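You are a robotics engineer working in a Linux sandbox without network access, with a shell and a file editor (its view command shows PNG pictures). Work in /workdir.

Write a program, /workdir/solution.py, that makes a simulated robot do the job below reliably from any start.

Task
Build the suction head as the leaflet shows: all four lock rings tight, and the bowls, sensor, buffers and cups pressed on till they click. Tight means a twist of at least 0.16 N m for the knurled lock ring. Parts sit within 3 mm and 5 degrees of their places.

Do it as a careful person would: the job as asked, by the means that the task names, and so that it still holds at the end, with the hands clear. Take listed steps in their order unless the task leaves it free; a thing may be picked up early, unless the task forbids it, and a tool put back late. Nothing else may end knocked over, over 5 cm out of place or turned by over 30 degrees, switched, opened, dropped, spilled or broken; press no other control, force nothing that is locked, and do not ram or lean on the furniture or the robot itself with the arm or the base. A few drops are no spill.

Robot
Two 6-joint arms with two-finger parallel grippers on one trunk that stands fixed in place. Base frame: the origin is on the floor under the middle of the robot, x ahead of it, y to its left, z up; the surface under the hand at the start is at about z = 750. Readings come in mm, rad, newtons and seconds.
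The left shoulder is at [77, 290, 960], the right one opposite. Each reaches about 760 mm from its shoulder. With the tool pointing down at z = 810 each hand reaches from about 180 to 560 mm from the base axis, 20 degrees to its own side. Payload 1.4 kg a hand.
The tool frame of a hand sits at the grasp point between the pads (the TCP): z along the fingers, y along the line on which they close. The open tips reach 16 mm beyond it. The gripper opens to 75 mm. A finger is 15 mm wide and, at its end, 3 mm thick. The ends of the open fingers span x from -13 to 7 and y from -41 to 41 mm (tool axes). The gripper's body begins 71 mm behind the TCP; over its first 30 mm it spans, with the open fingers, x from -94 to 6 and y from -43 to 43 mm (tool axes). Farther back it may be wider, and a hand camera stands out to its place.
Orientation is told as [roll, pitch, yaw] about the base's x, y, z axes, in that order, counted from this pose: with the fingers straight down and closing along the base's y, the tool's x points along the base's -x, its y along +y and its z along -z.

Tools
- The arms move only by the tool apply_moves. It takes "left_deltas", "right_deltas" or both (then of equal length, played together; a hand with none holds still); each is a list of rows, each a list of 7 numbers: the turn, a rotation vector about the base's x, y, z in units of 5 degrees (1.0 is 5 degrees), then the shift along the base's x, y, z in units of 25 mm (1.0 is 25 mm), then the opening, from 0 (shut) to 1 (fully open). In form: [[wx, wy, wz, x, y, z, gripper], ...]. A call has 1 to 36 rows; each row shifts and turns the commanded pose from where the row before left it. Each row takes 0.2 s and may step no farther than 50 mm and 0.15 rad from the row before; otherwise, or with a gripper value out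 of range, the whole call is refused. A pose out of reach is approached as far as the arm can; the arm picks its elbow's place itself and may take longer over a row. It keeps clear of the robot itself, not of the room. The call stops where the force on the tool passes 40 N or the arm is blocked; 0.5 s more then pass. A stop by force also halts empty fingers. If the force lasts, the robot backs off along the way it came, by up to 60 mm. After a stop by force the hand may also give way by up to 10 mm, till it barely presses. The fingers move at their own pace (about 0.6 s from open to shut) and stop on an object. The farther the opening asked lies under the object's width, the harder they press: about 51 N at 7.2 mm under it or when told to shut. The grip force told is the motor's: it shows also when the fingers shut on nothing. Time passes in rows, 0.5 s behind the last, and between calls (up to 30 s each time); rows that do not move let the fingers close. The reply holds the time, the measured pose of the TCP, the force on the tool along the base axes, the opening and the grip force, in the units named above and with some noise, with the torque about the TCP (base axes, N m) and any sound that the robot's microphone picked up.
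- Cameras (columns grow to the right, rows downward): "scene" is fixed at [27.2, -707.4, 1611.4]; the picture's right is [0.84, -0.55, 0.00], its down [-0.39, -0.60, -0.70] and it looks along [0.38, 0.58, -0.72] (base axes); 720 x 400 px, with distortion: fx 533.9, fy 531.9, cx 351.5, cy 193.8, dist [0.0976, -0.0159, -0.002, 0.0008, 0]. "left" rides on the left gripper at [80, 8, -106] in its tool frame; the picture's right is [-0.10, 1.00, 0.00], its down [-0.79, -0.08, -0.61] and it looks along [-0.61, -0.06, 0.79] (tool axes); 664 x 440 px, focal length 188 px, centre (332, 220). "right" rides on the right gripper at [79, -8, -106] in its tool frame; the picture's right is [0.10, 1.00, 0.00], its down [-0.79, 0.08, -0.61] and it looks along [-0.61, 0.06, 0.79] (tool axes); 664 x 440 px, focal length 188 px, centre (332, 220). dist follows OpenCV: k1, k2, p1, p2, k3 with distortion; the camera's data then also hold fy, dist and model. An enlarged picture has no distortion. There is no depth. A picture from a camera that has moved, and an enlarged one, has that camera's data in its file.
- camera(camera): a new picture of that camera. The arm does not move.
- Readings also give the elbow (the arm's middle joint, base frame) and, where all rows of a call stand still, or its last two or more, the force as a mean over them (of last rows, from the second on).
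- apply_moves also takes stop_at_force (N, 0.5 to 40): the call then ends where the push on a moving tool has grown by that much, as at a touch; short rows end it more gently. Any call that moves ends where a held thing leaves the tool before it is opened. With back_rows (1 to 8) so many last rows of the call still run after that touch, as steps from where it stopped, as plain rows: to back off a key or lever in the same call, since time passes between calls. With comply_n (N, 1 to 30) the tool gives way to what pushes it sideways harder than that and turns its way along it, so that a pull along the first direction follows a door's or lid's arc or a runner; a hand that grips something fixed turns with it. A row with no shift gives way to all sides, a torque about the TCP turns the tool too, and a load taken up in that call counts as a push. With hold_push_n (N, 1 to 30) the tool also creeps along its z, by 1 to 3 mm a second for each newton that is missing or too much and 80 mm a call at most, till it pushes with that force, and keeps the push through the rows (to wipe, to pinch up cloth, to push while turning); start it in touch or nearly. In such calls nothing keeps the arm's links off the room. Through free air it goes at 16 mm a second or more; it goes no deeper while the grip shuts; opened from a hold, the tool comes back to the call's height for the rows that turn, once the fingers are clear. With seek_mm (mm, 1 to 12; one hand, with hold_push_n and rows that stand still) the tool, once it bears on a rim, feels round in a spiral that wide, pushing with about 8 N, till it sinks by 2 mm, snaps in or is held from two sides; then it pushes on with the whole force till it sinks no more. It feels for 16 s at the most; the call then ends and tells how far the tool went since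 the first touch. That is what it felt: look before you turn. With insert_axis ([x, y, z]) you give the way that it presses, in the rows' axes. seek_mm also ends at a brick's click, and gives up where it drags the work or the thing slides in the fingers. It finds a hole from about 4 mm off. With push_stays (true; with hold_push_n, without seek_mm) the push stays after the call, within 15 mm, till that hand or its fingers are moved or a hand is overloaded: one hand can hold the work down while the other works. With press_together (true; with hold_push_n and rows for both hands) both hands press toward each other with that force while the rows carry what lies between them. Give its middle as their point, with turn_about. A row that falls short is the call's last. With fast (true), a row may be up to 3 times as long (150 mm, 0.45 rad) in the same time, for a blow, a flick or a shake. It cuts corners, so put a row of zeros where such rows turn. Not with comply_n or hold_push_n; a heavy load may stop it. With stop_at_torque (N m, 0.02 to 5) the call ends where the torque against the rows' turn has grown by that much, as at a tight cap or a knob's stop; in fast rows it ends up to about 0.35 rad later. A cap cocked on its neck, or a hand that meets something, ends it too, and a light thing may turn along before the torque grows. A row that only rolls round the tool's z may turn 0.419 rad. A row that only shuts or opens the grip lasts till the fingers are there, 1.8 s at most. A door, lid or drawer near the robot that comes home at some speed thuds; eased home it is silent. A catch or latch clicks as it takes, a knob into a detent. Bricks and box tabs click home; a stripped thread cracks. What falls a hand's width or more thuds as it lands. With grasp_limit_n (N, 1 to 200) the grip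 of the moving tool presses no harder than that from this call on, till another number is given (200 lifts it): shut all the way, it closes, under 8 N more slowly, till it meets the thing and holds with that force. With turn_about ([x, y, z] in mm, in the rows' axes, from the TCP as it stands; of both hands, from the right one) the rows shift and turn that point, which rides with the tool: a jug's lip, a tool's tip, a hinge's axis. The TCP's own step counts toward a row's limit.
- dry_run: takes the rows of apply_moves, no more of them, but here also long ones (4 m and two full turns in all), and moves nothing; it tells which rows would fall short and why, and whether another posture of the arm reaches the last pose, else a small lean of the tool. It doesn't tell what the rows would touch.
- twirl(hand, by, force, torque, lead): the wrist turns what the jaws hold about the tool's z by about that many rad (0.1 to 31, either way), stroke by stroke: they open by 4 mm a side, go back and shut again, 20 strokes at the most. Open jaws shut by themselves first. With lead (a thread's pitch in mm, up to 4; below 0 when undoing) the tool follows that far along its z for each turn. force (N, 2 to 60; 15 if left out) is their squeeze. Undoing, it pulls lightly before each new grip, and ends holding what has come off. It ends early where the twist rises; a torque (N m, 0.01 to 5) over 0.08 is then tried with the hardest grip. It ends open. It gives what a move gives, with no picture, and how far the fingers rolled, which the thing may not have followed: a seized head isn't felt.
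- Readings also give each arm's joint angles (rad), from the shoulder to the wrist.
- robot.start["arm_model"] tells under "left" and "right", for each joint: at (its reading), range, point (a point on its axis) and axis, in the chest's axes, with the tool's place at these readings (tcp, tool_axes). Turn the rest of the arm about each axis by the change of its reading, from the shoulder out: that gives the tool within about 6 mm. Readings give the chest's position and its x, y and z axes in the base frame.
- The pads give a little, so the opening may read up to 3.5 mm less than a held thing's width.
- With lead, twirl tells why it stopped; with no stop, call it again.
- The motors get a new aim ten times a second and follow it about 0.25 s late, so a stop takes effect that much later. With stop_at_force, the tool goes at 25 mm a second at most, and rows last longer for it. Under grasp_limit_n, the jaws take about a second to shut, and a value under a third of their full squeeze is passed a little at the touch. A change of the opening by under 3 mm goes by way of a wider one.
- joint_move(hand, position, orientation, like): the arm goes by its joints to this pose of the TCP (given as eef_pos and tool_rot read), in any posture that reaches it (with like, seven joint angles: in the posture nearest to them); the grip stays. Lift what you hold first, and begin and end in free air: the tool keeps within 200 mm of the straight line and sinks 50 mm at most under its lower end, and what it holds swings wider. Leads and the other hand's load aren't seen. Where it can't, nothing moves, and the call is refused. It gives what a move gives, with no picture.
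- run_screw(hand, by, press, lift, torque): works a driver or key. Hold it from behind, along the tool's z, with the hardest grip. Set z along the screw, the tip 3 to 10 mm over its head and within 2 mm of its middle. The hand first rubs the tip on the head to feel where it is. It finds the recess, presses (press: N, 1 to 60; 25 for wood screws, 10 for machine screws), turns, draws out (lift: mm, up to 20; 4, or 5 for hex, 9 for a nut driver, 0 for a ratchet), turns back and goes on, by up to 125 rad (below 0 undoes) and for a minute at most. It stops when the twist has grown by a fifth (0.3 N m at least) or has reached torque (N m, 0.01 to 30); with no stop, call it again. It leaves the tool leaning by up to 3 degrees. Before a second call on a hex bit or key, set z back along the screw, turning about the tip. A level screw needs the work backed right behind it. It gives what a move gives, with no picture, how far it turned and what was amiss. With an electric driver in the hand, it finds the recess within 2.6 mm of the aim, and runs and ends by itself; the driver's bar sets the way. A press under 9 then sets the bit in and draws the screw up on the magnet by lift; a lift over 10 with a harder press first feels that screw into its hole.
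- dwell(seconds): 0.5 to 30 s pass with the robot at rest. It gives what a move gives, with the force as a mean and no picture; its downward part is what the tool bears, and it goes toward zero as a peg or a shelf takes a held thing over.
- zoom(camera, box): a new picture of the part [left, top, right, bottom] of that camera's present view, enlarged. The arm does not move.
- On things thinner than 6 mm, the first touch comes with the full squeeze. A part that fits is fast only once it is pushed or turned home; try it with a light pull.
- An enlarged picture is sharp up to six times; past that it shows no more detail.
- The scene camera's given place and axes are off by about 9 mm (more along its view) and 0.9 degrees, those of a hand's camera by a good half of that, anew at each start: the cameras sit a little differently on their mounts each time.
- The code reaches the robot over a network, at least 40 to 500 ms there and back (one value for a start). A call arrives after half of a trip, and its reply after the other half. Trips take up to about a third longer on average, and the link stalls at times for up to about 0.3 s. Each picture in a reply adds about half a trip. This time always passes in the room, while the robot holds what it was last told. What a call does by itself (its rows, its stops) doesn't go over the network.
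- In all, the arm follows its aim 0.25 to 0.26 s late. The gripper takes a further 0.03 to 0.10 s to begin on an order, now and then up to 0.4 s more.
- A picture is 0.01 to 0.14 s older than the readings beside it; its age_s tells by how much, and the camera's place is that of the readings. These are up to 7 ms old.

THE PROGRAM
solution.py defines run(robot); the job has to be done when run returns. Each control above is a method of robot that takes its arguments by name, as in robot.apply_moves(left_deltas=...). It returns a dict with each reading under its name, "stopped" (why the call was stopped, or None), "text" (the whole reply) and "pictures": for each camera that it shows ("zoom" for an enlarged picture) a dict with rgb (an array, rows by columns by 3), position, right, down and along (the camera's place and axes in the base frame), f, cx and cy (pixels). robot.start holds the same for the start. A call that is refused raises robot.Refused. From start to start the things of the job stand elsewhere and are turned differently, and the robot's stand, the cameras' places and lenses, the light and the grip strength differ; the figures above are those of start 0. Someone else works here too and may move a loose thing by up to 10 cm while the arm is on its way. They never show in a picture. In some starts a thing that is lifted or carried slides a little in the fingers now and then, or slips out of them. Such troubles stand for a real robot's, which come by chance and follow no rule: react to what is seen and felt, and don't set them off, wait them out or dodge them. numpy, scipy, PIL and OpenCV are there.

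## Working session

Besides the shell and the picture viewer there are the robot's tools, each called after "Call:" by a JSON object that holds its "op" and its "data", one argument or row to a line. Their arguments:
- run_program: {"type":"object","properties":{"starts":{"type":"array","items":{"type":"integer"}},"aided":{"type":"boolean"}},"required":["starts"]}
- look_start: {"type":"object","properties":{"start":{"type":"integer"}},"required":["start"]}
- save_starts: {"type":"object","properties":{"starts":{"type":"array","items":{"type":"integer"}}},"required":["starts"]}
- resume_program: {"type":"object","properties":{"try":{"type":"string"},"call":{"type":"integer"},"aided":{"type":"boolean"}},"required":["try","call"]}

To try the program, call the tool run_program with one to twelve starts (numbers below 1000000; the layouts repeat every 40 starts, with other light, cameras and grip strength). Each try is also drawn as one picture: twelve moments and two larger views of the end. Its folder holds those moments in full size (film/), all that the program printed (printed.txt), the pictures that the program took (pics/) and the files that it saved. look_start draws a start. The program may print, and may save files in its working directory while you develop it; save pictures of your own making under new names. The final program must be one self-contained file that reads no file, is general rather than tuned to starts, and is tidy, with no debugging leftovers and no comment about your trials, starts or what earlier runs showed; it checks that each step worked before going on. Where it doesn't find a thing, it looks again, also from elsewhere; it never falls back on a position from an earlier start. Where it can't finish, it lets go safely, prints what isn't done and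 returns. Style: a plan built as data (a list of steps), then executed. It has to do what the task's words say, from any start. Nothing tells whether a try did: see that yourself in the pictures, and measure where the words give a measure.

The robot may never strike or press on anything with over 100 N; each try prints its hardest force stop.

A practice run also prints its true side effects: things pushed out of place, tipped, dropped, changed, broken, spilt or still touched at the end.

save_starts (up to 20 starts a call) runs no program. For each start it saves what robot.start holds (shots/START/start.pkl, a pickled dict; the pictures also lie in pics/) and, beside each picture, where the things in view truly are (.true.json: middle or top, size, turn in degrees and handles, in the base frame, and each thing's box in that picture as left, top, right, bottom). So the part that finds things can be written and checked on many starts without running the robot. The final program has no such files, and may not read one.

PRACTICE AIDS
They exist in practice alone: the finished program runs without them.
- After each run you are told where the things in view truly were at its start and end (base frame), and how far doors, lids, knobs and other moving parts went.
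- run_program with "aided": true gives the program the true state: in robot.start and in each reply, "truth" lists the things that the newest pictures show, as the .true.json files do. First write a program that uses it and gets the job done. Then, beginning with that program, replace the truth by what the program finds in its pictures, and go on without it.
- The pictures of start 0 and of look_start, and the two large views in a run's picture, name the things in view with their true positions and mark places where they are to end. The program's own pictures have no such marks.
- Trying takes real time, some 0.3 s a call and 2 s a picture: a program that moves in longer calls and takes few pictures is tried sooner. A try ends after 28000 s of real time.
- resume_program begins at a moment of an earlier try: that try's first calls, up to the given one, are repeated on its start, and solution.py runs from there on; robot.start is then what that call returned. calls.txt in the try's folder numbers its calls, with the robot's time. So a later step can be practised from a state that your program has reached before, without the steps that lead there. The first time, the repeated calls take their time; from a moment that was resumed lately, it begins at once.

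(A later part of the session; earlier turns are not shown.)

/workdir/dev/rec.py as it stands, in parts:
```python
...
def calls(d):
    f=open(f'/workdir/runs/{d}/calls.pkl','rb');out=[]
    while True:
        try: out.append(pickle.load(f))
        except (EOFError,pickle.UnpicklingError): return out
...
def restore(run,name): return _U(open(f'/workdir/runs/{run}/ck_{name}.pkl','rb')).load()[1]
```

View /workdir/runs/024_start2/film.png

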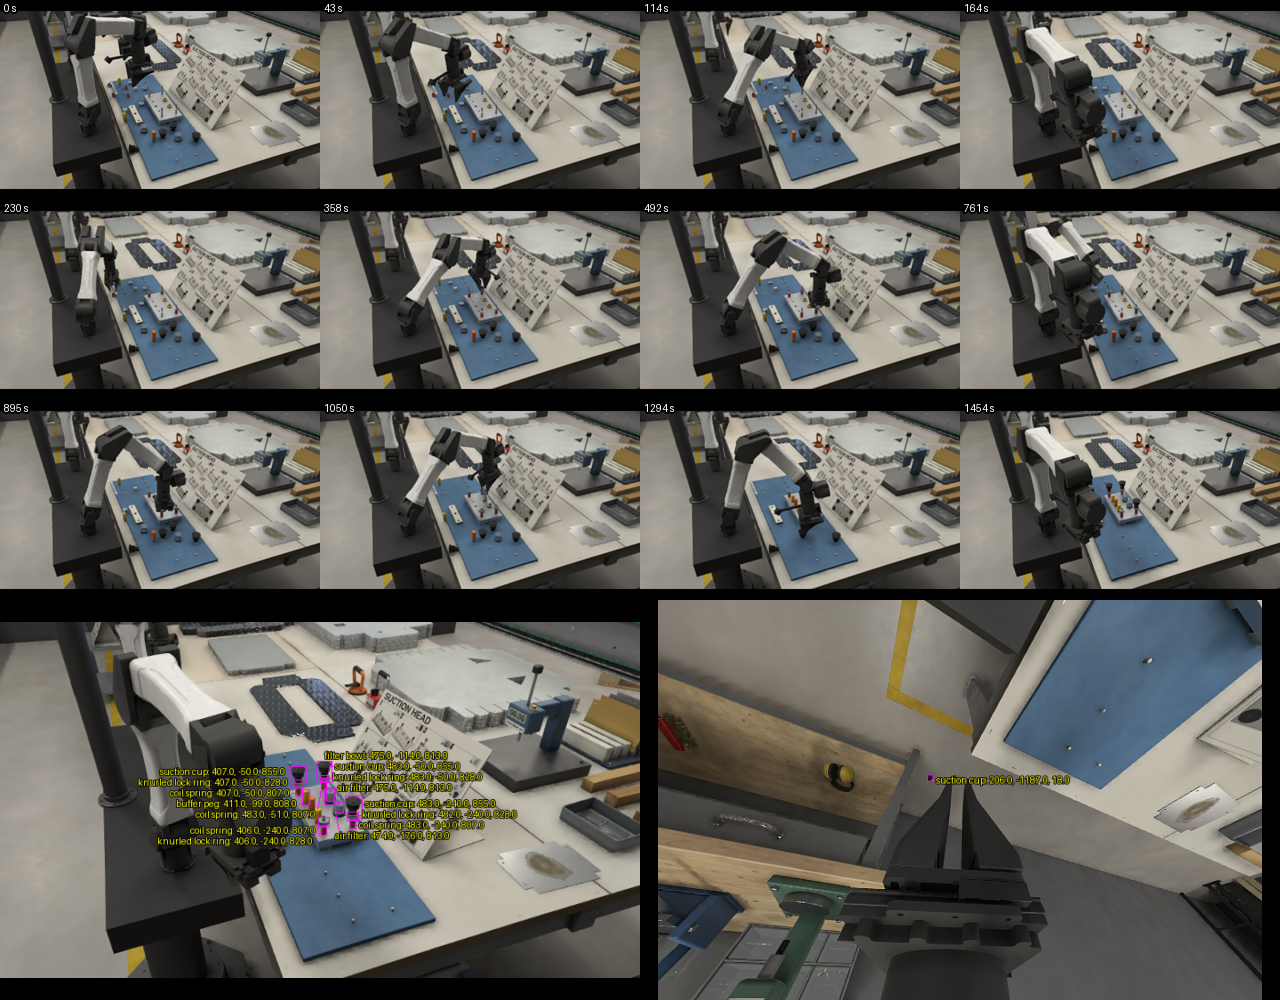

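```bash
cd /workdir/dev; python drift.py 024_start3 024_start53; python - <<'E'
from rec import *
import glob,re
np.set_printoptions(precision=0,suppress=True)
for run in ['024_start0','024_start3','024_start53','024_start16']:
  for k in range(2,23,4):
    b,_=restore(run,str(k))
    print(run,k,*[ (a.lead*1000).T.round(0).astype(int).tolist() for a in b.arms])
np.set_printoptions(precision=2,suppress=True)
for pre in ('023','024'):
    L=[];A=[]
    for d in glob.glob(f'/workdir/runs/{pre}*/dev.txt'):
        t=open(d).read()
        L+=[np.array(m.split(),float) for m in re.findall(r'  land \[(.*?)\]',t)]
        A+=[np.array(m.split(),float) for m in re.findall(r'at part \[(.*?)\]',t)]
    L=np.array(L);A=np.array(A)
    print(pre,len(L),np.percentile(np.hypot(L[:,0],L[:,1]),[50,90,99]),len(A),np.percentile(np.abs(A),[50,90,99],axis=0).ravel())
E
cd ../runs; for r in 024_*; do echo -n "$r: "; awk '/^sweep/{printf " || "; n=0} /  stroke/{tot+=$3; if ($NF=="STOP") {printf "T%d ", tot}} /  cinch/{printf "%d ", $2*100} /  height ring/{if (tot>0) {printf "h%s", $NF}; tot=0}' $r/dev.txt; echo; done
```

```text
024_start0 2 [[-5, 5], [-15, 10], [-7, 14], [-7, 7], [-4, 8], [-4, 7]] [[-8, 3], [-15, 12], [-14, 10], [-7, 6], [-10, 4], [-8, 3]]
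024_start0 6 [[-5, 4], [-15, 10], [-8, 10], [-11, 4], [-7, 4], [-6, 5]] [[-1, 7], [-15, 18], [-22, -7], [2, 19], [-4, 16], [-6, 5]]
024_start0 10 [[-2, 6], [-13, 11], [-9, 7], [-10, 4], [-7, 5], [-2, 8]] [[-2, 5], [-16, 13], [-16, 4], [-4, 13], [-9, 6], [-6, 7]]
024_start0 14 [[-2, 6], [-12, 11], [-6, 9], [-11, 2], [-6, 7], [-2, 9]] [[-6, 2], [-11, 15], [-10, 8], [-7, 10], [-8, 5], [-7, 4]]
024_start0 18 [[-2, 6], [-12, 11], [-6, 9], [-11, 2], [-6, 7], [-2, 9]] [[-1, 6], [-14, 13], [-8, 8], [-6, 9], [-6, 8], [-4, 8]]
024_start0 22 [[-2, 6], [-12, 11], [-6, 9], [-11, 2], [-6, 7], [-2, 9]] [[-4, 6], [-26, 4], [-1, 20], [-18, 2], [-6, 7], [-4, 6]]
024_start3 2 [[-5, 4], [-13, 9], [-9, 11], [-7, 4], [-8, 6], [-5, 7]] [[-6, 2], [-15, 11], [-14, 9], [-3, 10], [-10, 4], [-9, 4]]
024_start3 6 [[-5, 4], [-13, 9], [-9, 11], [-7, 4], [-8, 6], [-5, 7]] [[-5, 3], [-14, 12], [-15, 7], [-4, 9], [-6, 6], [-10, 4]]
024_start3 10 [[-5, 4], [-13, 9], [-9, 11], [-7, 4], [-8, 6], [-5, 7]] [[-1, 6], [-13, 13], [-16, 5], [-4, 9], [-6, 8], [-6, 7]]
024_start3 14 [[-4, 6], [-11, 11], [-8, 8], [-7, 3], [-7, 7], [-6, 6]] [[-4, 3], [-11, 12], [-13, 11], [-10, 4], [-4, 7], [-8, 6]]
024_start3 18 [[-4, 5], [-10, 12], [-9, 8], [-6, 3], [-7, 7], [-5, 7]] [[-4, 1], [-11, 14], [-14, 10], [-13, 4], [-7, 5], [-9, 4]]
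024_start3 22 [[-4, 5], [-10, 12], [-9, 8], [-6, 3], [-7, 7], [-5, 7]] [[-1, 8], [-12, 15], [-13, 11], [-9, 7], [-5, 10], [-4, 12]]
024_start53 2 [[-6, 5], [-11, 13], [-12, 10], [-7, 5], [-7, 6], [-7, 5]] [[-4, 5], [-13, 11], [-13, 7], [-3, 8], [-6, 6], [-7, 6]]
024_start53 6 [[-7, 4], [-13, 11], [-13, 7], [-8, 5], [-9, 5], [-5, 5]] [[-5, 4], [-9, 9], [-10, 6], [-7, 5], [-7, 5], [-8, 2]]
024_start53 10 [[-6, 5], [-9, 14], [-13, 2], [-4, 8], [-9, 4], [-7, 4]] [[-5, 7], [-13, 10], [-8, 6], [-8, 3], [-6, 7], [-6, 6]]
024_start53 14 [[-4, 6], [-11, 10], [-11, 9], [-7, 6], [-6, 8], [-5, 4]] [[-5, 6], [-9, 13], [-11, 1], [1, 8], [-5, 7], [-7, 4]]
024_start53 18 [[-6, 5], [-11, 10], [-12, 9], [-7, 5], [-5, 9], [-7, 3]] [[-6, 6], [-15, 0], [0, 20], [-11, 2], [-7, 5], [-6, 5]]
024_start53 22 [[-6, 5], [-11, 10], [-12, 9], [-7, 5], [-5, 9], [-7, 3]] [[-4, 6], [-7, 14], [-12, 2], [-5, 6], [-7, 5], [-6, 6]]
024_start16 2 [[-5, 4], [-11, 14], [-17, 1], [-3, 11], [-8, 4], [-6, 5]] [[-4, 7], [-12, 9], [-8, 11], [-7, 6], [-6, 6], [-6, 7]]
024_start16 6 [[-7, 6], [-8, 13], [-14, 3], [-5, 8], [-6, 5], [-5, 5]] [[-4, 5], [-11, 11], [-11, 7], [-6, 6], [-6, 6], [-7, 6]]
024_start16 10 [[-4, 6], [-8, 10], [-11, 8], [-9, 4], [-5, 7], [-5, 5]] [[-3, 5], [-11, 11], [-11, 8], [-5, 7], [-6, 4], [-8, 5]]
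024_start16 14 [[-5, 4], [-10, 10], [-15, 5], [-9, 5], [-5, 5], [-7, 4]] [[-1, 9], [-13, 11], [-12, 6], [-3, 8], [-5, 7], [-5, 9]]
024_start16 18 [[-5, 4], [-10, 10], [-15, 5], [-9, 5], [-5, 5], [-7, 4]] [[-4, 7], [-17, 10], [-7, 14], [-9, 3], [-6, 6], [-5, 8]]
024_start16 22 [[-2, 8], [-9, 7], [-9, 15], [-16, 2], [-5, 7], [-3, 5]] [[-4, 4], [-15, 11], [-13, 2], [1, 10], [-5, 6], [-6, 5]]
023 1416 [1.27 2.52 4.06] 268 [0.94 0.86 0.54 2.54 2.1  1.43 5.9  5.15 2.58]
024 1431 [1.24 2.43 3.58] 250 [0.94 0.69 0.59 2.19 1.65 1.29 3.15 2.4  1.88]
024_start0:  || T2145 17 9 9 19 17 22 25 28 39 h26.39] || T2145 10 13 17 20 22 23 22 35 h26.18] || T2152 8 10 16 18 18 21 27 46 h26.34] || T2160 11 24 21 26 19 36 h26.58]
024_start1:  || T2160 8 8 15 21 19 21 20 49 h26.32] || T2160 7 16 21 19 22 24 23 28 34 h26.39] || T2152 13 17 24 21 20 23 20 42  || T2152 13 18 19 39 h24.26] || T2160 13 15 15 19 18 22 24 33 h26.52]
024_start12:  || T2160 7 19 18 17 18 20 28 54 h26.02] || T2152 16 15 23 16 20 17 37 h26.26] || T2160 15 18 15 13 33  || T2160 20 14 28 40 h25.33] || T2152 18 14 18 21 14 23 41 h26.41]
024_start14:  || T2160 13 14 24 16 23 19 42 h26.42] || T2175 19 14 22 19 20 22 45 h26.24] || T2160 14 19 19 20 18 25 43 h27.07] || T2160 14 23 21 16 37 h26.11]
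024_start16:  || T2160 13 15 19 20 23 20 7 8 16 26 37 h26.14] || T2160 20 22 22 24 21 42 h26.35] || T2160 5 24 18 25 21 28 25 15 22 28 42 h26.36] || T2152 16 22 23 26 24 22 46 h26.22]
024_start17:  || T2160 11 10 21 16 18 21 14 27 41 h26.18] || T2152 11 10 21 16 20 23 20 22 49 h26.43] || T2152 10 14 21 15 16 22 20 23 49 h23.62] || T2160 15 19 17 18 21 35 h26.53]
024_start2:  || T2160 10 16 16 17 18 21 30 40 h25.68] || T2152 10 16 15 18 21 24 27 31 h24.65] || T2152 16 20 20 19 22 39 h25.37] || T2160 14 15 19 27 23 48 h26.13]
024_start3:  || T2152 18 18 20 22 21 46 h] || T2167 15 23 24 22 25 32 h] || T2152 15 25 21 18 21 45 h25.81] || T2160 15 23 21 24 21 22 45 h26.24]
024_start4:  || T2175 13 14 18 24 21 20 43 h26.28] || T2160 7 13 15 18 22 24 47 h26.13] || T2167 13 18 19 19 20 28 56 h] || T2160 17 21 20 23 31 h26.44]
024_start50:  || T2152 13 19 22 19 18 34 h] || T2160 17 22 16 34 h25.74] || T2152 10 24 14 20 19 19 44 h24.57] || T2160 10 15 18 14 19 18 33 h]
024_start53:  || T2160 10 14 13 16 17 14 19 24 28 45 h26.22] || T2152 5 15 16 21 18 19 22 20 32 h26.04] || T2167 -4 2 14 20 25 22 22 28 33 h26.45] || T2160 13 13 13 5 10 17 20 24 22 28 34 h27.31]
024_start8:  || T2160 11 18 19 21 17 44 h26.21] || T2160 7 26 19 23 17 28 44 h25.9] || T2160 13 20 19 15 20 21 22 22 18 14 8 13 22 36 h25.81] || T2160 16 21 20 21 18 22 53 h26.25]
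```

View /workdir/tmp/a.png

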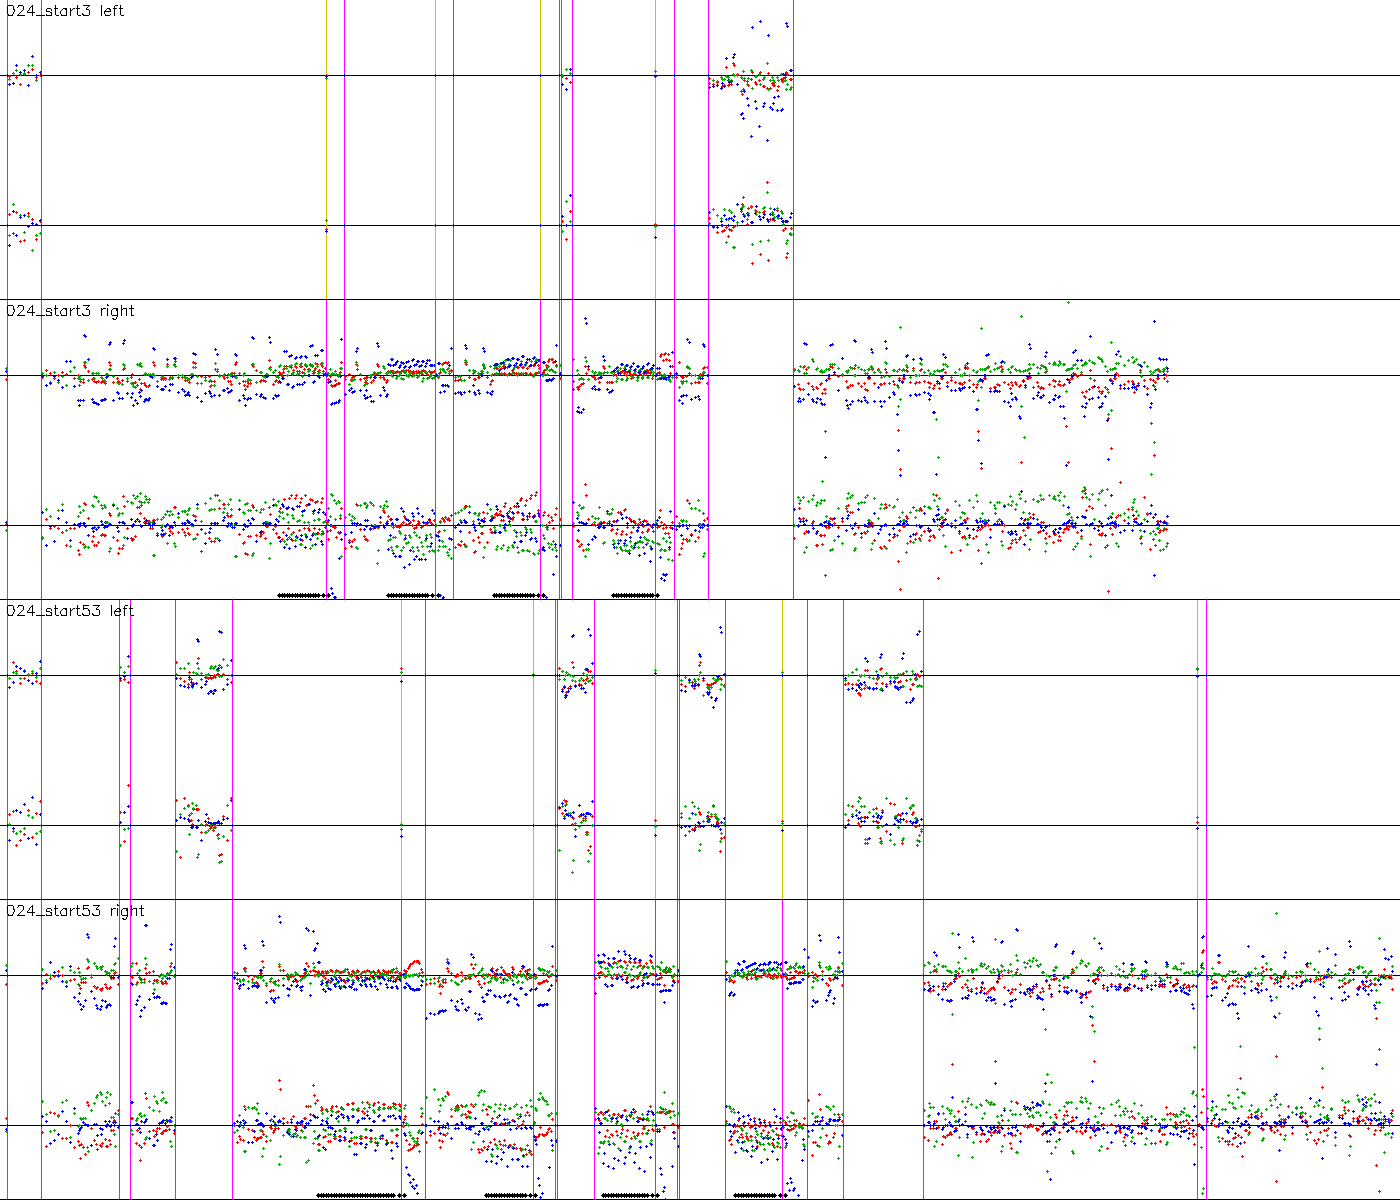

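```bash
cd /workdir/dev; cat > hts.py <<'E'
from rec import *
import glob,sys
for d in sorted(glob.glob('/workdir/runs/'+sys.argv[1]+'*')):
    run=d.split('/')[-1]; C=calls(run); last={h:np.array(C[0][2][h+'_eef_pos']) for h in('left','right')}; out=[]
    for n,(name,a,r) in enumerate(C):
        for h in last:
            rows=np.array(a.get(h+'_deltas',[]))
            if len(rows) and rows[-1,6]==0 and np.linalg.norm(rows[:,3:5].sum(0))*25>45:
                p=last[h]+np.cumsum(rows[:,3:6],0)*25; out.append('%d'%(p[:,2].max()-762))
            if h+'_eef_pos' in r: last[h]=np.array(r[h+'_eef_pos'])
    print(run,' '.join(out))
E
python hts.py 024; cat ../src/e_room.py
```

```text
024_start0 158 159 124 154 152 159 148 154 111 164 155 81 118 151 124 145 147 163 146 192 132 150 127 182 169 130 180 158 131 180
024_start1 149 145 125 150 147 142 121 116 150 153 128 168 114 253 161 105 147 178 121 180 160 185 152
024_start12 124 131 126 169 159 122 193 149 127 148 127 152 157 145 148 187 70 126 149 123 147 181 130 183 188
024_start14 119 151 183 147 148 148 117 108 147 134 160 151 79 123 149 142 91 131 76 156 76 111 67 131 151 87 129 70 143 142 126 145 127 192 186 130 199 151
024_start16 130 122 121 123 130 132 124 120 150 112 147 138 172 141 200 69 126 152 124 172 154 180 120 150
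024_start17 153 147 125 111 151 126 146 120 110 149 150 150 159 153 181 77 127 148 71 117 162 147 140 120 166 123 183 125 197 155
024_start2 116 143 130 125 135 143 116 127 148 145 110 161 148 187 142 61 98 112 143 146 186 244
024_start3 119 151 155 154 149 151 152 135 147 136 147 149 191 154 70 105 114 163 125 172 143 204 151
024_start4 144 143 151 129 120 112 120 148 100 150 141 138 145 174 114 145 118 188 159 161 143
024_start50 144 141 117 107 150 146 149 191 161 152 147 144 104 188 70 115 151 89 111 72 121 105 144 134 121 187 140 182 125 176 142
024_start53 153 151 149 150 147 147 146 133 144 112 149 156 145 183 76 124 76 130 186 110 145 75 123 68 166 124 193 154 122 171 146 123 173 148
024_start8 151 154 151 125 148 148 128 156 155 128 145 165 195 145 151 67 97 151 123 179 139 187 125 169 153
# ---------------------------------------------------------------- keeping clear

class Solid:
    """A box, or a cylinder about its z, with these half sizes."""

    def __init__(self, pose, half, cylinder=False):
        self.pose, self.half, self.cylinder = pose, np.asarray(half, float), cylinder
        self.reach = np.abs(pose[:3, :3]) @ self.half

    @classmethod
    def box(cls, corners, frame=np.eye(4)):
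        corners = np.asarray(corners, float)
        return cls(frame @ pose_of(place=corners.mean(0)), (corners[1] - corners[0]) / 2)

    @classmethod
    def rod(cls, foot, axis, radius, length):
        pose = pose_of(frame_along(axis), np.asarray(foot) + axis * length / 2)
        return cls(pose, [radius, radius, length / 2], True)

    @property
    def corners(self):
        signs = np.array([(x, y, z) for x in (-1, 1) for y in (-1, 1) for z in (-1, 1)])
        return carry(self.pose, signs * self.half)

    def distance(self, points):
        local = np.abs((points - self.pose[:3, 3]) @ self.pose[:3, :3])
        if self.cylinder:
            local = np.c_[np.hypot(local[:, 0], local[:, 1]), local[:, 2]]
        beyond = local - self.half[-local.shape[1]:]
        return np.linalg.norm(np.maximum(beyond, 0), axis=1) + np.minimum(beyond.max(1), 0)


def clearance(solids, centres, radii, enough=30.0):
    """The least gap between each set of balls (sets, balls, 3) and the solids, up to enough."""
    flat, sizes = centres.reshape(-1, 3), np.tile(radii, len(centres))
    gaps = np.full(len(flat), enough)
    bottoms = flat[:, 2] - sizes - enough
    for solid in solids:
        near = np.flatnonzero(bottoms < solid.pose[2, 3] + solid.reach[2])
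        for axis in (1, 0):
            apart = np.abs(flat[near, axis] - solid.pose[axis, 3]) - sizes[near]
            near = near[apart < solid.reach[axis] + enough]
        gaps[near] = np.minimum(gaps[near], solid.distance(flat[near]) - sizes[near])
    return gaps.reshape(centres.shape[:2]).min(1)


def fixture_solids():
    solids = [Solid.box([[TABLE_FRONT, -1000, -60], [1000, 1000, TABLE_Z]]), Solid.box(MAT),
              Solid.box(BAR), Solid.box([[-66, -126, 0], [66, 126, PLATE_Z]])]
    return solids + post_solids()


def post_solids():
    solids = [Solid.rod((x, y, 0), Z, 5, 12) for x, y in PINS]
    solids += [Solid.rod((x, y, PLATE_Z), Z, 4, STEM_HEIGHT) for x, y in STEMS]
    for x, y in SEATS:
        solids += [Solid.rod((x, y, PLATE_Z), Z, 13, 7), Solid.rod((x, y, PLATE_Z), Z, 4, 20)]
    return solids


@cache
def hand_balls(opening):
    """Balls (x, y, z, radius) in the tool frame that stand for the hand, with room to spare
    where it is far from the fingertips."""
    balls = []
    for z in (16, 12, 7, 2, -4, -10, -18, -27, -36, -46, -58):
        back, thick = max(z - 25, -98), np.interp(z, [-55, -10, 16], [23, 8, 3])
        spare = np.interp(z, [-60, -5], [4, 0])
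        for x in np.linspace(back, 7, int((7 - back) / (5.5 + 1.5 * spare)) + 2):
            balls += [(x, side * (opening / 2 + y), z, spare) for side in (-1, 1) for y in (0, thick)]
    wide = max(43, opening / 2 + 23) - 13
    balls += [(x, y, -86, 20) for x in np.linspace(-81, -7, 6) for y in np.linspace(-wide, wide, 6)]
    balls += [(-44, 0, z, 38) for z in (-115, -145, -175)]
    balls += [(x, 0, -112, 14) for x in (10, 30, 50, 70)]
    balls += [(88, 0, -120, 27)]
    return np.array(balls, float)
```

```bash
cd /workdir && wc -l src/*.py && cat src/f_arm.py
```

```text
    99 src/a_head.py
    50 src/b_model.py
   395 src/c_view.py
   205 src/c_xshape.py
   214 src/d_chain.py
    78 src/e_room.py
   148 src/e_search.py
   315 src/f_arm.py
   205 src/g_bench.py
   131 src/h_grasp.py
   197 src/i_hands.py
   238 src/j_plan.py
  2275 total
class Arm:
    """One arm, moved in the mat's frame with its joints' friction made up for."""

    FULL_OPENING = 75.0
    FRICTION = np.array([0.0055, 0.013, 0.013, 0.008, 0.006, 0.006])
    STIFFNESS = np.array([80, 80, 80, 10, 10, 10])  # N m per rad
    DEAD_BAND = np.array([0.0015, 0.001, 0.001, 0.0015, 0.0025, 0.003])

    def __init__(self, robot, hand, mat):
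        self.robot, self.hand = robot, hand
        self.side = 1 if hand == "left" else -1
        self.chain = Chain(robot.start, hand)
        self.reading = self.chain.zero
        self.sides, self.snapped = np.zeros(6), False
        self.take(robot.start)
        self.command, self.adrift = self.chain.forward(self.reading)[0], False
        shot = robot.start["pictures"][hand]
        self.lens = {"f": shot["f"], "middle": np.array([shot["cx"], shot["cy"]]),
                     "size": np.array(shot["rgb"].shape[1::-1])}
        self.calibration = Calibration(self.chain, inverse(self.command) @ camera_pose(shot), inverse(mat))
        self.opening = self.FULL_OPENING
        self.lead = np.array([-self.FRICTION, self.FRICTION])
        self.held = self.grasp = self.hold = None
        self.intent, self.spoilt = None, []

    # ---- readings

    def take(self, reply):
        """Keep the readings of a reply."""
        rotation = Rotation.from_euler("xyz", reply[self.hand + "_tool_rot"]).as_matrix() @ TOOL_DOWN
        joints = self.chain.solve(pose_of(rotation, reply[self.hand + "_eef_pos"]))
        told = np.array(reply[self.hand + "_joint angles"])[Chain.JOINTS]
        joints = joints if np.abs(joints - told).max() < 0.03 else told
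        self.sides = np.clip(self.sides + (joints - self.reading) / 0.003, -1, 1)
        self.reading = joints
        self.width = reply[self.hand + "_gripper_width"]
        self.snapped |= "snap" in reply["text"]
        self.reply = reply
        return reply

    @property
    def pose(self):
        return self.calibration.tool(self.reading, self.sides)

    @property
    def load(self):
        """Where the held part's foot is."""
        return carry(self.pose, self.hold[:3, 3])

    @property
    def holding(self):
        return bool(self.held) and abs(self.width - GRIPS[self.held.kind][0] + 1.5) < 4

    @property
    def foot(self):
        return carry(self.calibration.base, self.chain.points[0])

    # ---- where it can go

    def ease(self, joints):
        """How far the joints are from their limits and from a straight elbow; below 0 out of reach."""
        room = np.minimum(joints - self.chain.limits[:, 0], self.chain.limits[:, 1] - joints).min(-1)
        return np.nan_to_num(np.minimum(room - 0.04, joints[..., 2] - self.chain.straight - 0.25), nan=-1)

    def clearance(self, joints, solids, opening=None, enough=30.0):
        """The gap that the arm, its hand and its load leave to the solids in each of these postures.
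        The robot also keeps the hand off its deck as it reads the hand's place."""
        tool, points, _ = self.chain.forward(joints + self.calibration.state[Calibration.OFFSET])
        base, stand = self.calibration.base, self.calibration.stand
        balls = hand_balls(round(opening or max(self.opening, self.width)))
        hand = balls[balls[:, 0] < 9]
        own = clearance([Solid.box(ROBOT_DECK + [[-4], [4]])], carry(self.chain.forward(joints)[0], hand[:, :3]), hand[:, 3], enough)
        if self.held and opening is None:
            balls = np.r_[balls, np.pad(carry(self.hold, self.held.shape.hull), ((0, 0), (0, 1)))]
        links = [points[:, 3] + share * (points[:, 2] - points[:, 3]) for share in (0, 0.25, 0.5, 1)]
        links = carry(base, np.stack(links + [points[:, 4]], 1))
        centres = np.concatenate([carry(base @ tool, balls[:, :3]), links], 1)
        solids = solids + [Solid.box(ROBOT_DECK, stand)] + [Solid.rod(foot, Z, 60, 200) for foot in carry(stand, SHOULDERS)]
        return np.minimum(own, clearance(solids, centres, np.r_[balls[:, 3], [52] * 5], enough))

    def way_up(self, tools):
        """The way out of tool poses for each mm of height: straight up, but close
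        to the deck also away from it, as far as that lies between the fingers."""
        stand = self.calibration.stand
        local = (tools[..., :3, 3] - stand[:3, 3]) @ stand[:3, :3]
        near = ramp(local[..., :1] - ROBOT_DECK[1, 0], 55, 30) * (np.abs(local[..., 1:2]) < ROBOT_DECK[1, 1] + 30)
        closing = unit(tools[..., :3, 1] * [1, 1, 0])
        return Z + 0.5 * near * (stand[:3, 0] - closing * (closing @ stand[:3, :1]))

    def raised(self, joints, height):
        """A posture with the tool this high, drawn in toward the foot as far as that needs."""
        pose = self.calibration.rough_tool(joints)
        inward = unit((self.foot - pose[:3, 3]) * [1, 1, 0])
        shifts = max(height - self.calibration.tool(joints, self.sides)[2, 3], 0) * Z + np.arange(0, 200, 10)[:, None] * inward
        options = self.calibration.rough_joints(shifted(pose, shifts))
        return options[np.argmax(self.ease(options) > 0)] if (self.ease(options) > 0).any() else joints

    def sampled(self, waypoints, spacing):
        """Postures along straight runs of the joints, about this far apart at the hand."""
        path = [waypoints[0]]
        for start, end in zip(waypoints, waypoints[1:]):
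            poses = self.chain.forward(np.linspace(start, end, 6))[0]
            length = sum(max(np.linalg.norm(step[:3]), 300 * np.linalg.norm(step[3:]))
                         for step in map(step_between, poses, poses[1:]))
            path += list(np.linspace(start, end, int(length / spacing) + 2)[1:]) if length > 0.5 else []

    def ways_to(self, goal):
        """Waypoints to a posture: straight, then over ever greater heights, then by chance detours."""
        start, generator = self.reading, np.random.default_rng(0)
        yield [start, goal]
        lifted = [(self.raised(start, height), self.raised(goal, height)) for height in (70, 110, 150, 190, 240)]
        for first, last in lifted:
            yield [start, first, last, goal]
        for _ in range(150):
            first, last = (lifted[generator.integers(5)][end] for end in (0, 1))
            via = first + (last - first) * generator.random() + 0.35 * generator.standard_normal(6)
            if self.ease(via) > 0:
                yield [start, first, via, last, goal]

    def route(self, goal, solids):
        """Waypoints to a posture that keep clear of the solids, or None."""
        gaps = self.clearance(np.array([self.reading, goal]), solids)
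        best = (-14, None)
        for number, waypoints in enumerate(self.ways_to(goal)):
            path = self.sampled(waypoints, 10)
            along = np.arange(len(path)) * 2.0
            wanted = np.minimum(np.minimum(gaps[0] - 3 + along, gaps[1] - 3 + along[::-1]), 24)
            spare = (self.clearance(path, solids) - wanted).min()
            best = max(best, (spare, waypoints), key=lambda pair: pair[0])
            if best[0] >= (0 if number < 5 else -7):
                break
        return best[1]

    def behind_deck(self, points, eye, room=0):
        """Whether the robot's own deck, with this room around it, hides each point from an eye."""
        back = inverse(self.calibration.stand)
        return crosses_box(carry(back, points), carry(back, eye), ROBOT_DECK + [[0, -room, 0], [room] * 3])

    # ---- moving

    def send(self, commands, **options):
        """Play rows through these commanded joint angles."""
        rows, last, stretch = [], self.command, 3 if options.get("fast") else 1
        for pose in self.chain.forward(np.array(commands))[0]:
            step = step_between(last, pose)
            count = int(max(np.linalg.norm(step[:3]) / 48, np.linalg.norm(step[3:]) / 0.145) / stretch) + 1
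            row = [*step[3:] / count / (5 * DEG), *step[:3] / count / 25, self.opening / self.FULL_OPENING]
            rows += [[float(value) for value in row]] * count
            last = pose
        for first in range(0, len(rows), 36):
            self.take(self.robot.apply_moves(**{self.hand + "_deltas": rows[first:first + 36]}, **options))
            if self.reply["stopped"]:
                self.command, self.adrift = self.chain.forward(self.reading)[0], True
                return self.reply
            if "out of reach" in self.reply["text"]:
                print('  SHORT', REC.n)  # DEV
                self.reset_command()
                if np.linalg.norm(last[:3, 3] - self.command[:3, 3]) > 12:
                    raise Trouble("the arm does not get there")
                return self.reply
        self.command = last
        return self.reply

    def follow(self, path, learn=False, **options):
        """Go through joint readings, each joint led by as much as its friction holds it back.
        With learn, the path ends in free air and tells how far that is."""
        commands, at, way, run = [], self.reading, np.zeros(6), np.zeros(6)
        for joints in path:
            going = np.abs(joints - at) > self.DEAD_BAND
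            run = np.where(going, joints - at + run * (np.sign(joints - at) == way), run)
            way, at = np.sign(run), np.where(going, joints, at)
            commands.append(at + np.where(way > 0, self.lead[1], np.where(way < 0, self.lead[0], self.lead.mean(0))))
        stopped = self.send(commands, **options)["stopped"]
        if stopped and "torque grew" not in stopped:
            raise Trouble("the arm was " + stopped, self.pose[:3, 3])
        clear = np.abs(run) > 0.006
        self.sides = np.where(clear, way, self.sides)
        if learn:
            short = np.clip(at - self.reading, -0.008, 0.008) * clear
            self.lead += short * np.where(np.array([[-1], [1]]) == way, 0.35, 0.2)
        return stopped

    def travel(self, goal, solids):
        """Go to a posture through free air."""
        if self.adrift:
            self.reset_command()
        waypoints = self.route(goal, solids)
        if not waypoints:
            raise Trouble("no free way for the arm")
        path = self.sampled(waypoints, 4)
        last = len(path) - 1
        marks, at = [], 0
        while at < last:
            at += max(1, min(10, 3 + at, (last - at + 1) // 2))
            marks.append(at)
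        self.follow(path[marks] if marks else [goal], learn=len(marks) > 2)

    def land(self, pose, start, point, within=0.7, tries=4):
        """Bring the tool to a pose from this offset, till a point of it is exact across that way.

        Slow corrections would only stick and slip, so each try is a new brisk approach in
        which every joint moves.  Gives how far the point is off across the way.
        """
        way = unit(start)
        for attempt in range(tries):
            goal = self.calibration.joints(pose, self.sides)
            back = goal - self.calibration.joints(shifted(pose, -start), self.sides)
            back = np.where(back < 0, -1, 1) * np.maximum(np.abs(back), 0.011)
            goal = self.calibration.joints(pose, -np.sign(back))
            self.follow([goal + back, goal + back, goal + back / 2, goal, goal], learn=True)
            miss = carry(self.pose, point) - carry(pose, point)
            print('  land', miss)  # DEV
            miss = np.linalg.norm(miss - way * (miss @ way))
            if miss < within * (1 + 0.25 * attempt):
                break
        return miss

    def line(self, shift, step):
        """Postures that shift the tool straight from where it is, as far as the arm reaches."""
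        shifts = np.linspace(0, 1, int(np.linalg.norm(shift) / step) + 2)[1:, None] * shift
        path = self.calibration.rough_joints(shifted(self.calibration.rough_tool(self.reading), shifts))
        able = self.ease(path) > min(self.ease(self.reading), -0.1) - 0.03
        return path[able] if able[0] else self.reading[None]

    def slide(self, shift, step=6.0):
        self.follow(self.line(shift, step))

    def descend(self, height, way=Z):
        """Lower the tool straight to a height."""
        self.slide((height - self.pose[2, 3]) * way)
        if self.pose[2, 3] > height + 1.5:
            self.slide((height - self.pose[2, 3]) * way)

    def rise(self, height):
        """Lift the hand till its fingertips and what they hold are at this height."""
        points = np.r_[finger_corners(self.width, 1), finger_corners(self.width, -1)]
        points = np.r_[points, carry(self.hold, self.held.shape.hull)] if self.held else points
        lift = height - carry(self.pose, points)[:, 2].min()
        if lift > 2:
            heights = self.pose[2, 3] + np.linspace(0, lift, int(lift / 20) + 2)
            path = np.array([self.raised(self.reading, z) for z in heights])
            self.follow(path[1:])

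    def grip(self, opening, **options):
        """Move the fingers alone."""
        self.opening = float(np.clip(opening, 0, self.FULL_OPENING))
        rows = [[0, 0, 0, 0, 0, 0, self.opening / self.FULL_OPENING]]
        return self.take(self.robot.apply_moves(**{self.hand + "_deltas": rows}, **options))

    def push(self, start, depth, force):
        """Press straight down from a pose, by up to this depth, and ease off again.
        Each joint is led by as much as it gives under its share of the load, so that nothing is pushed aside."""
        ends = [self.calibration.joints(shifted(start, -way * Z)) for way in (0, depth)]
        tool, points, axes = self.chain.forward(ends[0])
        torques = np.cross(axes, carry(tool, self.hold[:3, 3]) - points) @ Z * -force / 1000
        ends[1] += torques * (1 / self.STIFFNESS + self.calibration.state[Calibration.SAG])
        before = self.pose  # DEV
        self.send([*np.linspace(*ends, 9), *[ends[1]] * 3])
        print('  pushed', force, self.load - PLATE_Z * Z, step_between(before, self.pose)[3:] * 57, self.snapped, self.reply[self.hand + '_force'], self.reply[self.hand + '_ft_torque'], self.reply['stopped'] or '')  # DEV
        self.relax()
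        print('  eased', self.load - PLATE_Z * Z, self.reply[self.hand + '_force'])  # DEV

    def relax(self):
        """Command the arm to where it is, so that it presses on nothing."""
        self.send([self.reading, self.reading])

    def reset_command(self):
        """Make the robot's commanded pose the measured one.  Rows count from that pose,
        and it is in doubt after a move that fell short or a stop of either arm."""
        self.command, self.adrift = self.chain.forward(self.reading)[0], True
        angles = Rotation.from_matrix(self.command[:3, :3] @ TOOL_DOWN).as_euler("xyz")
        self.take(self.robot.joint_move(hand=self.hand, position=self.command[:3, 3].tolist(),
                                        orientation=angles.tolist(), like=list(self.reply[self.hand + "_joint angles"])))
        self.adrift = False

    # ---- looking

    def postures_to_see(self, eye, target):
        """Postures that put the camera at the eye with the target in its free view, the easiest first."""
        mount = self.calibration.mount
        sight = frame_along(unit(target - eye)) @ turn(np.arange(24)[:, None] * 15 * DEG * Z)
        rotations = sight @ turn(12 * DEG * Y)
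        joints = self.calibration.rough_joints(pose_of(rotations, eye - rotations @ mount[:3, 3]))
        joints = joints[self.ease(joints) > 0]
        return joints[np.argsort(np.abs(joints[:, 5]) + np.abs(joints[:, 4] - np.pi / 2))]

    def picture(self, points=None, margin=0.0):
        """A view of these points, enlarged as far as they allow; the whole view without points."""
        if points is None:
            shot = self.robot.camera(camera=self.hand)["pictures"][self.hand]
        else:
            local = carry(inverse(self.pose @ self.calibration.mount), np.reshape(points, (-1, 3)))
            depth = np.maximum(local[:, 2:], 20)
            pixels = self.lens["middle"] + self.lens["f"] * local[:, :2] / depth
            room = self.lens["f"] * margin / depth
            size = self.lens["size"]
            low, high = np.clip((pixels - room).min(0), 0, size), np.clip((pixels + room).max(0), 0, size)
            half = size / 2 * np.clip(((high - low) / size).max(), 1 / 6, 0.99)
            middle = np.clip((low + high) / 2, half + 0.01, size - half - 0.01)
            box = [float(value) for value in (*(middle - half), *(middle + half))]
            shot = self.robot.zoom(camera=self.hand, box=box)["pictures"]["zoom"]
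        return View(shot, self.pose @ self.calibration.mount)

    def hide_hand(self, view, depth=-100):
        """Leave the hand out of a view's fits, as far as its fingers lie before this depth along the tool's x."""
        for side in (-1, 1):
            view.hide(np.maximum(finger_corners(self.width, side), [depth, -100, -100]), 3, self.calibration.mount)
        view.hide(HAND_CORNERS, 3, self.calibration.mount)

    def find_fingers(self):
        tips = [(x, y, z) for x, z in ((7, 19), (7, -35)) for y in (-48, 48)]
        return self.calibration.find_fingers(self.picture(carry(self.pose, tips), 9), self.width)
```

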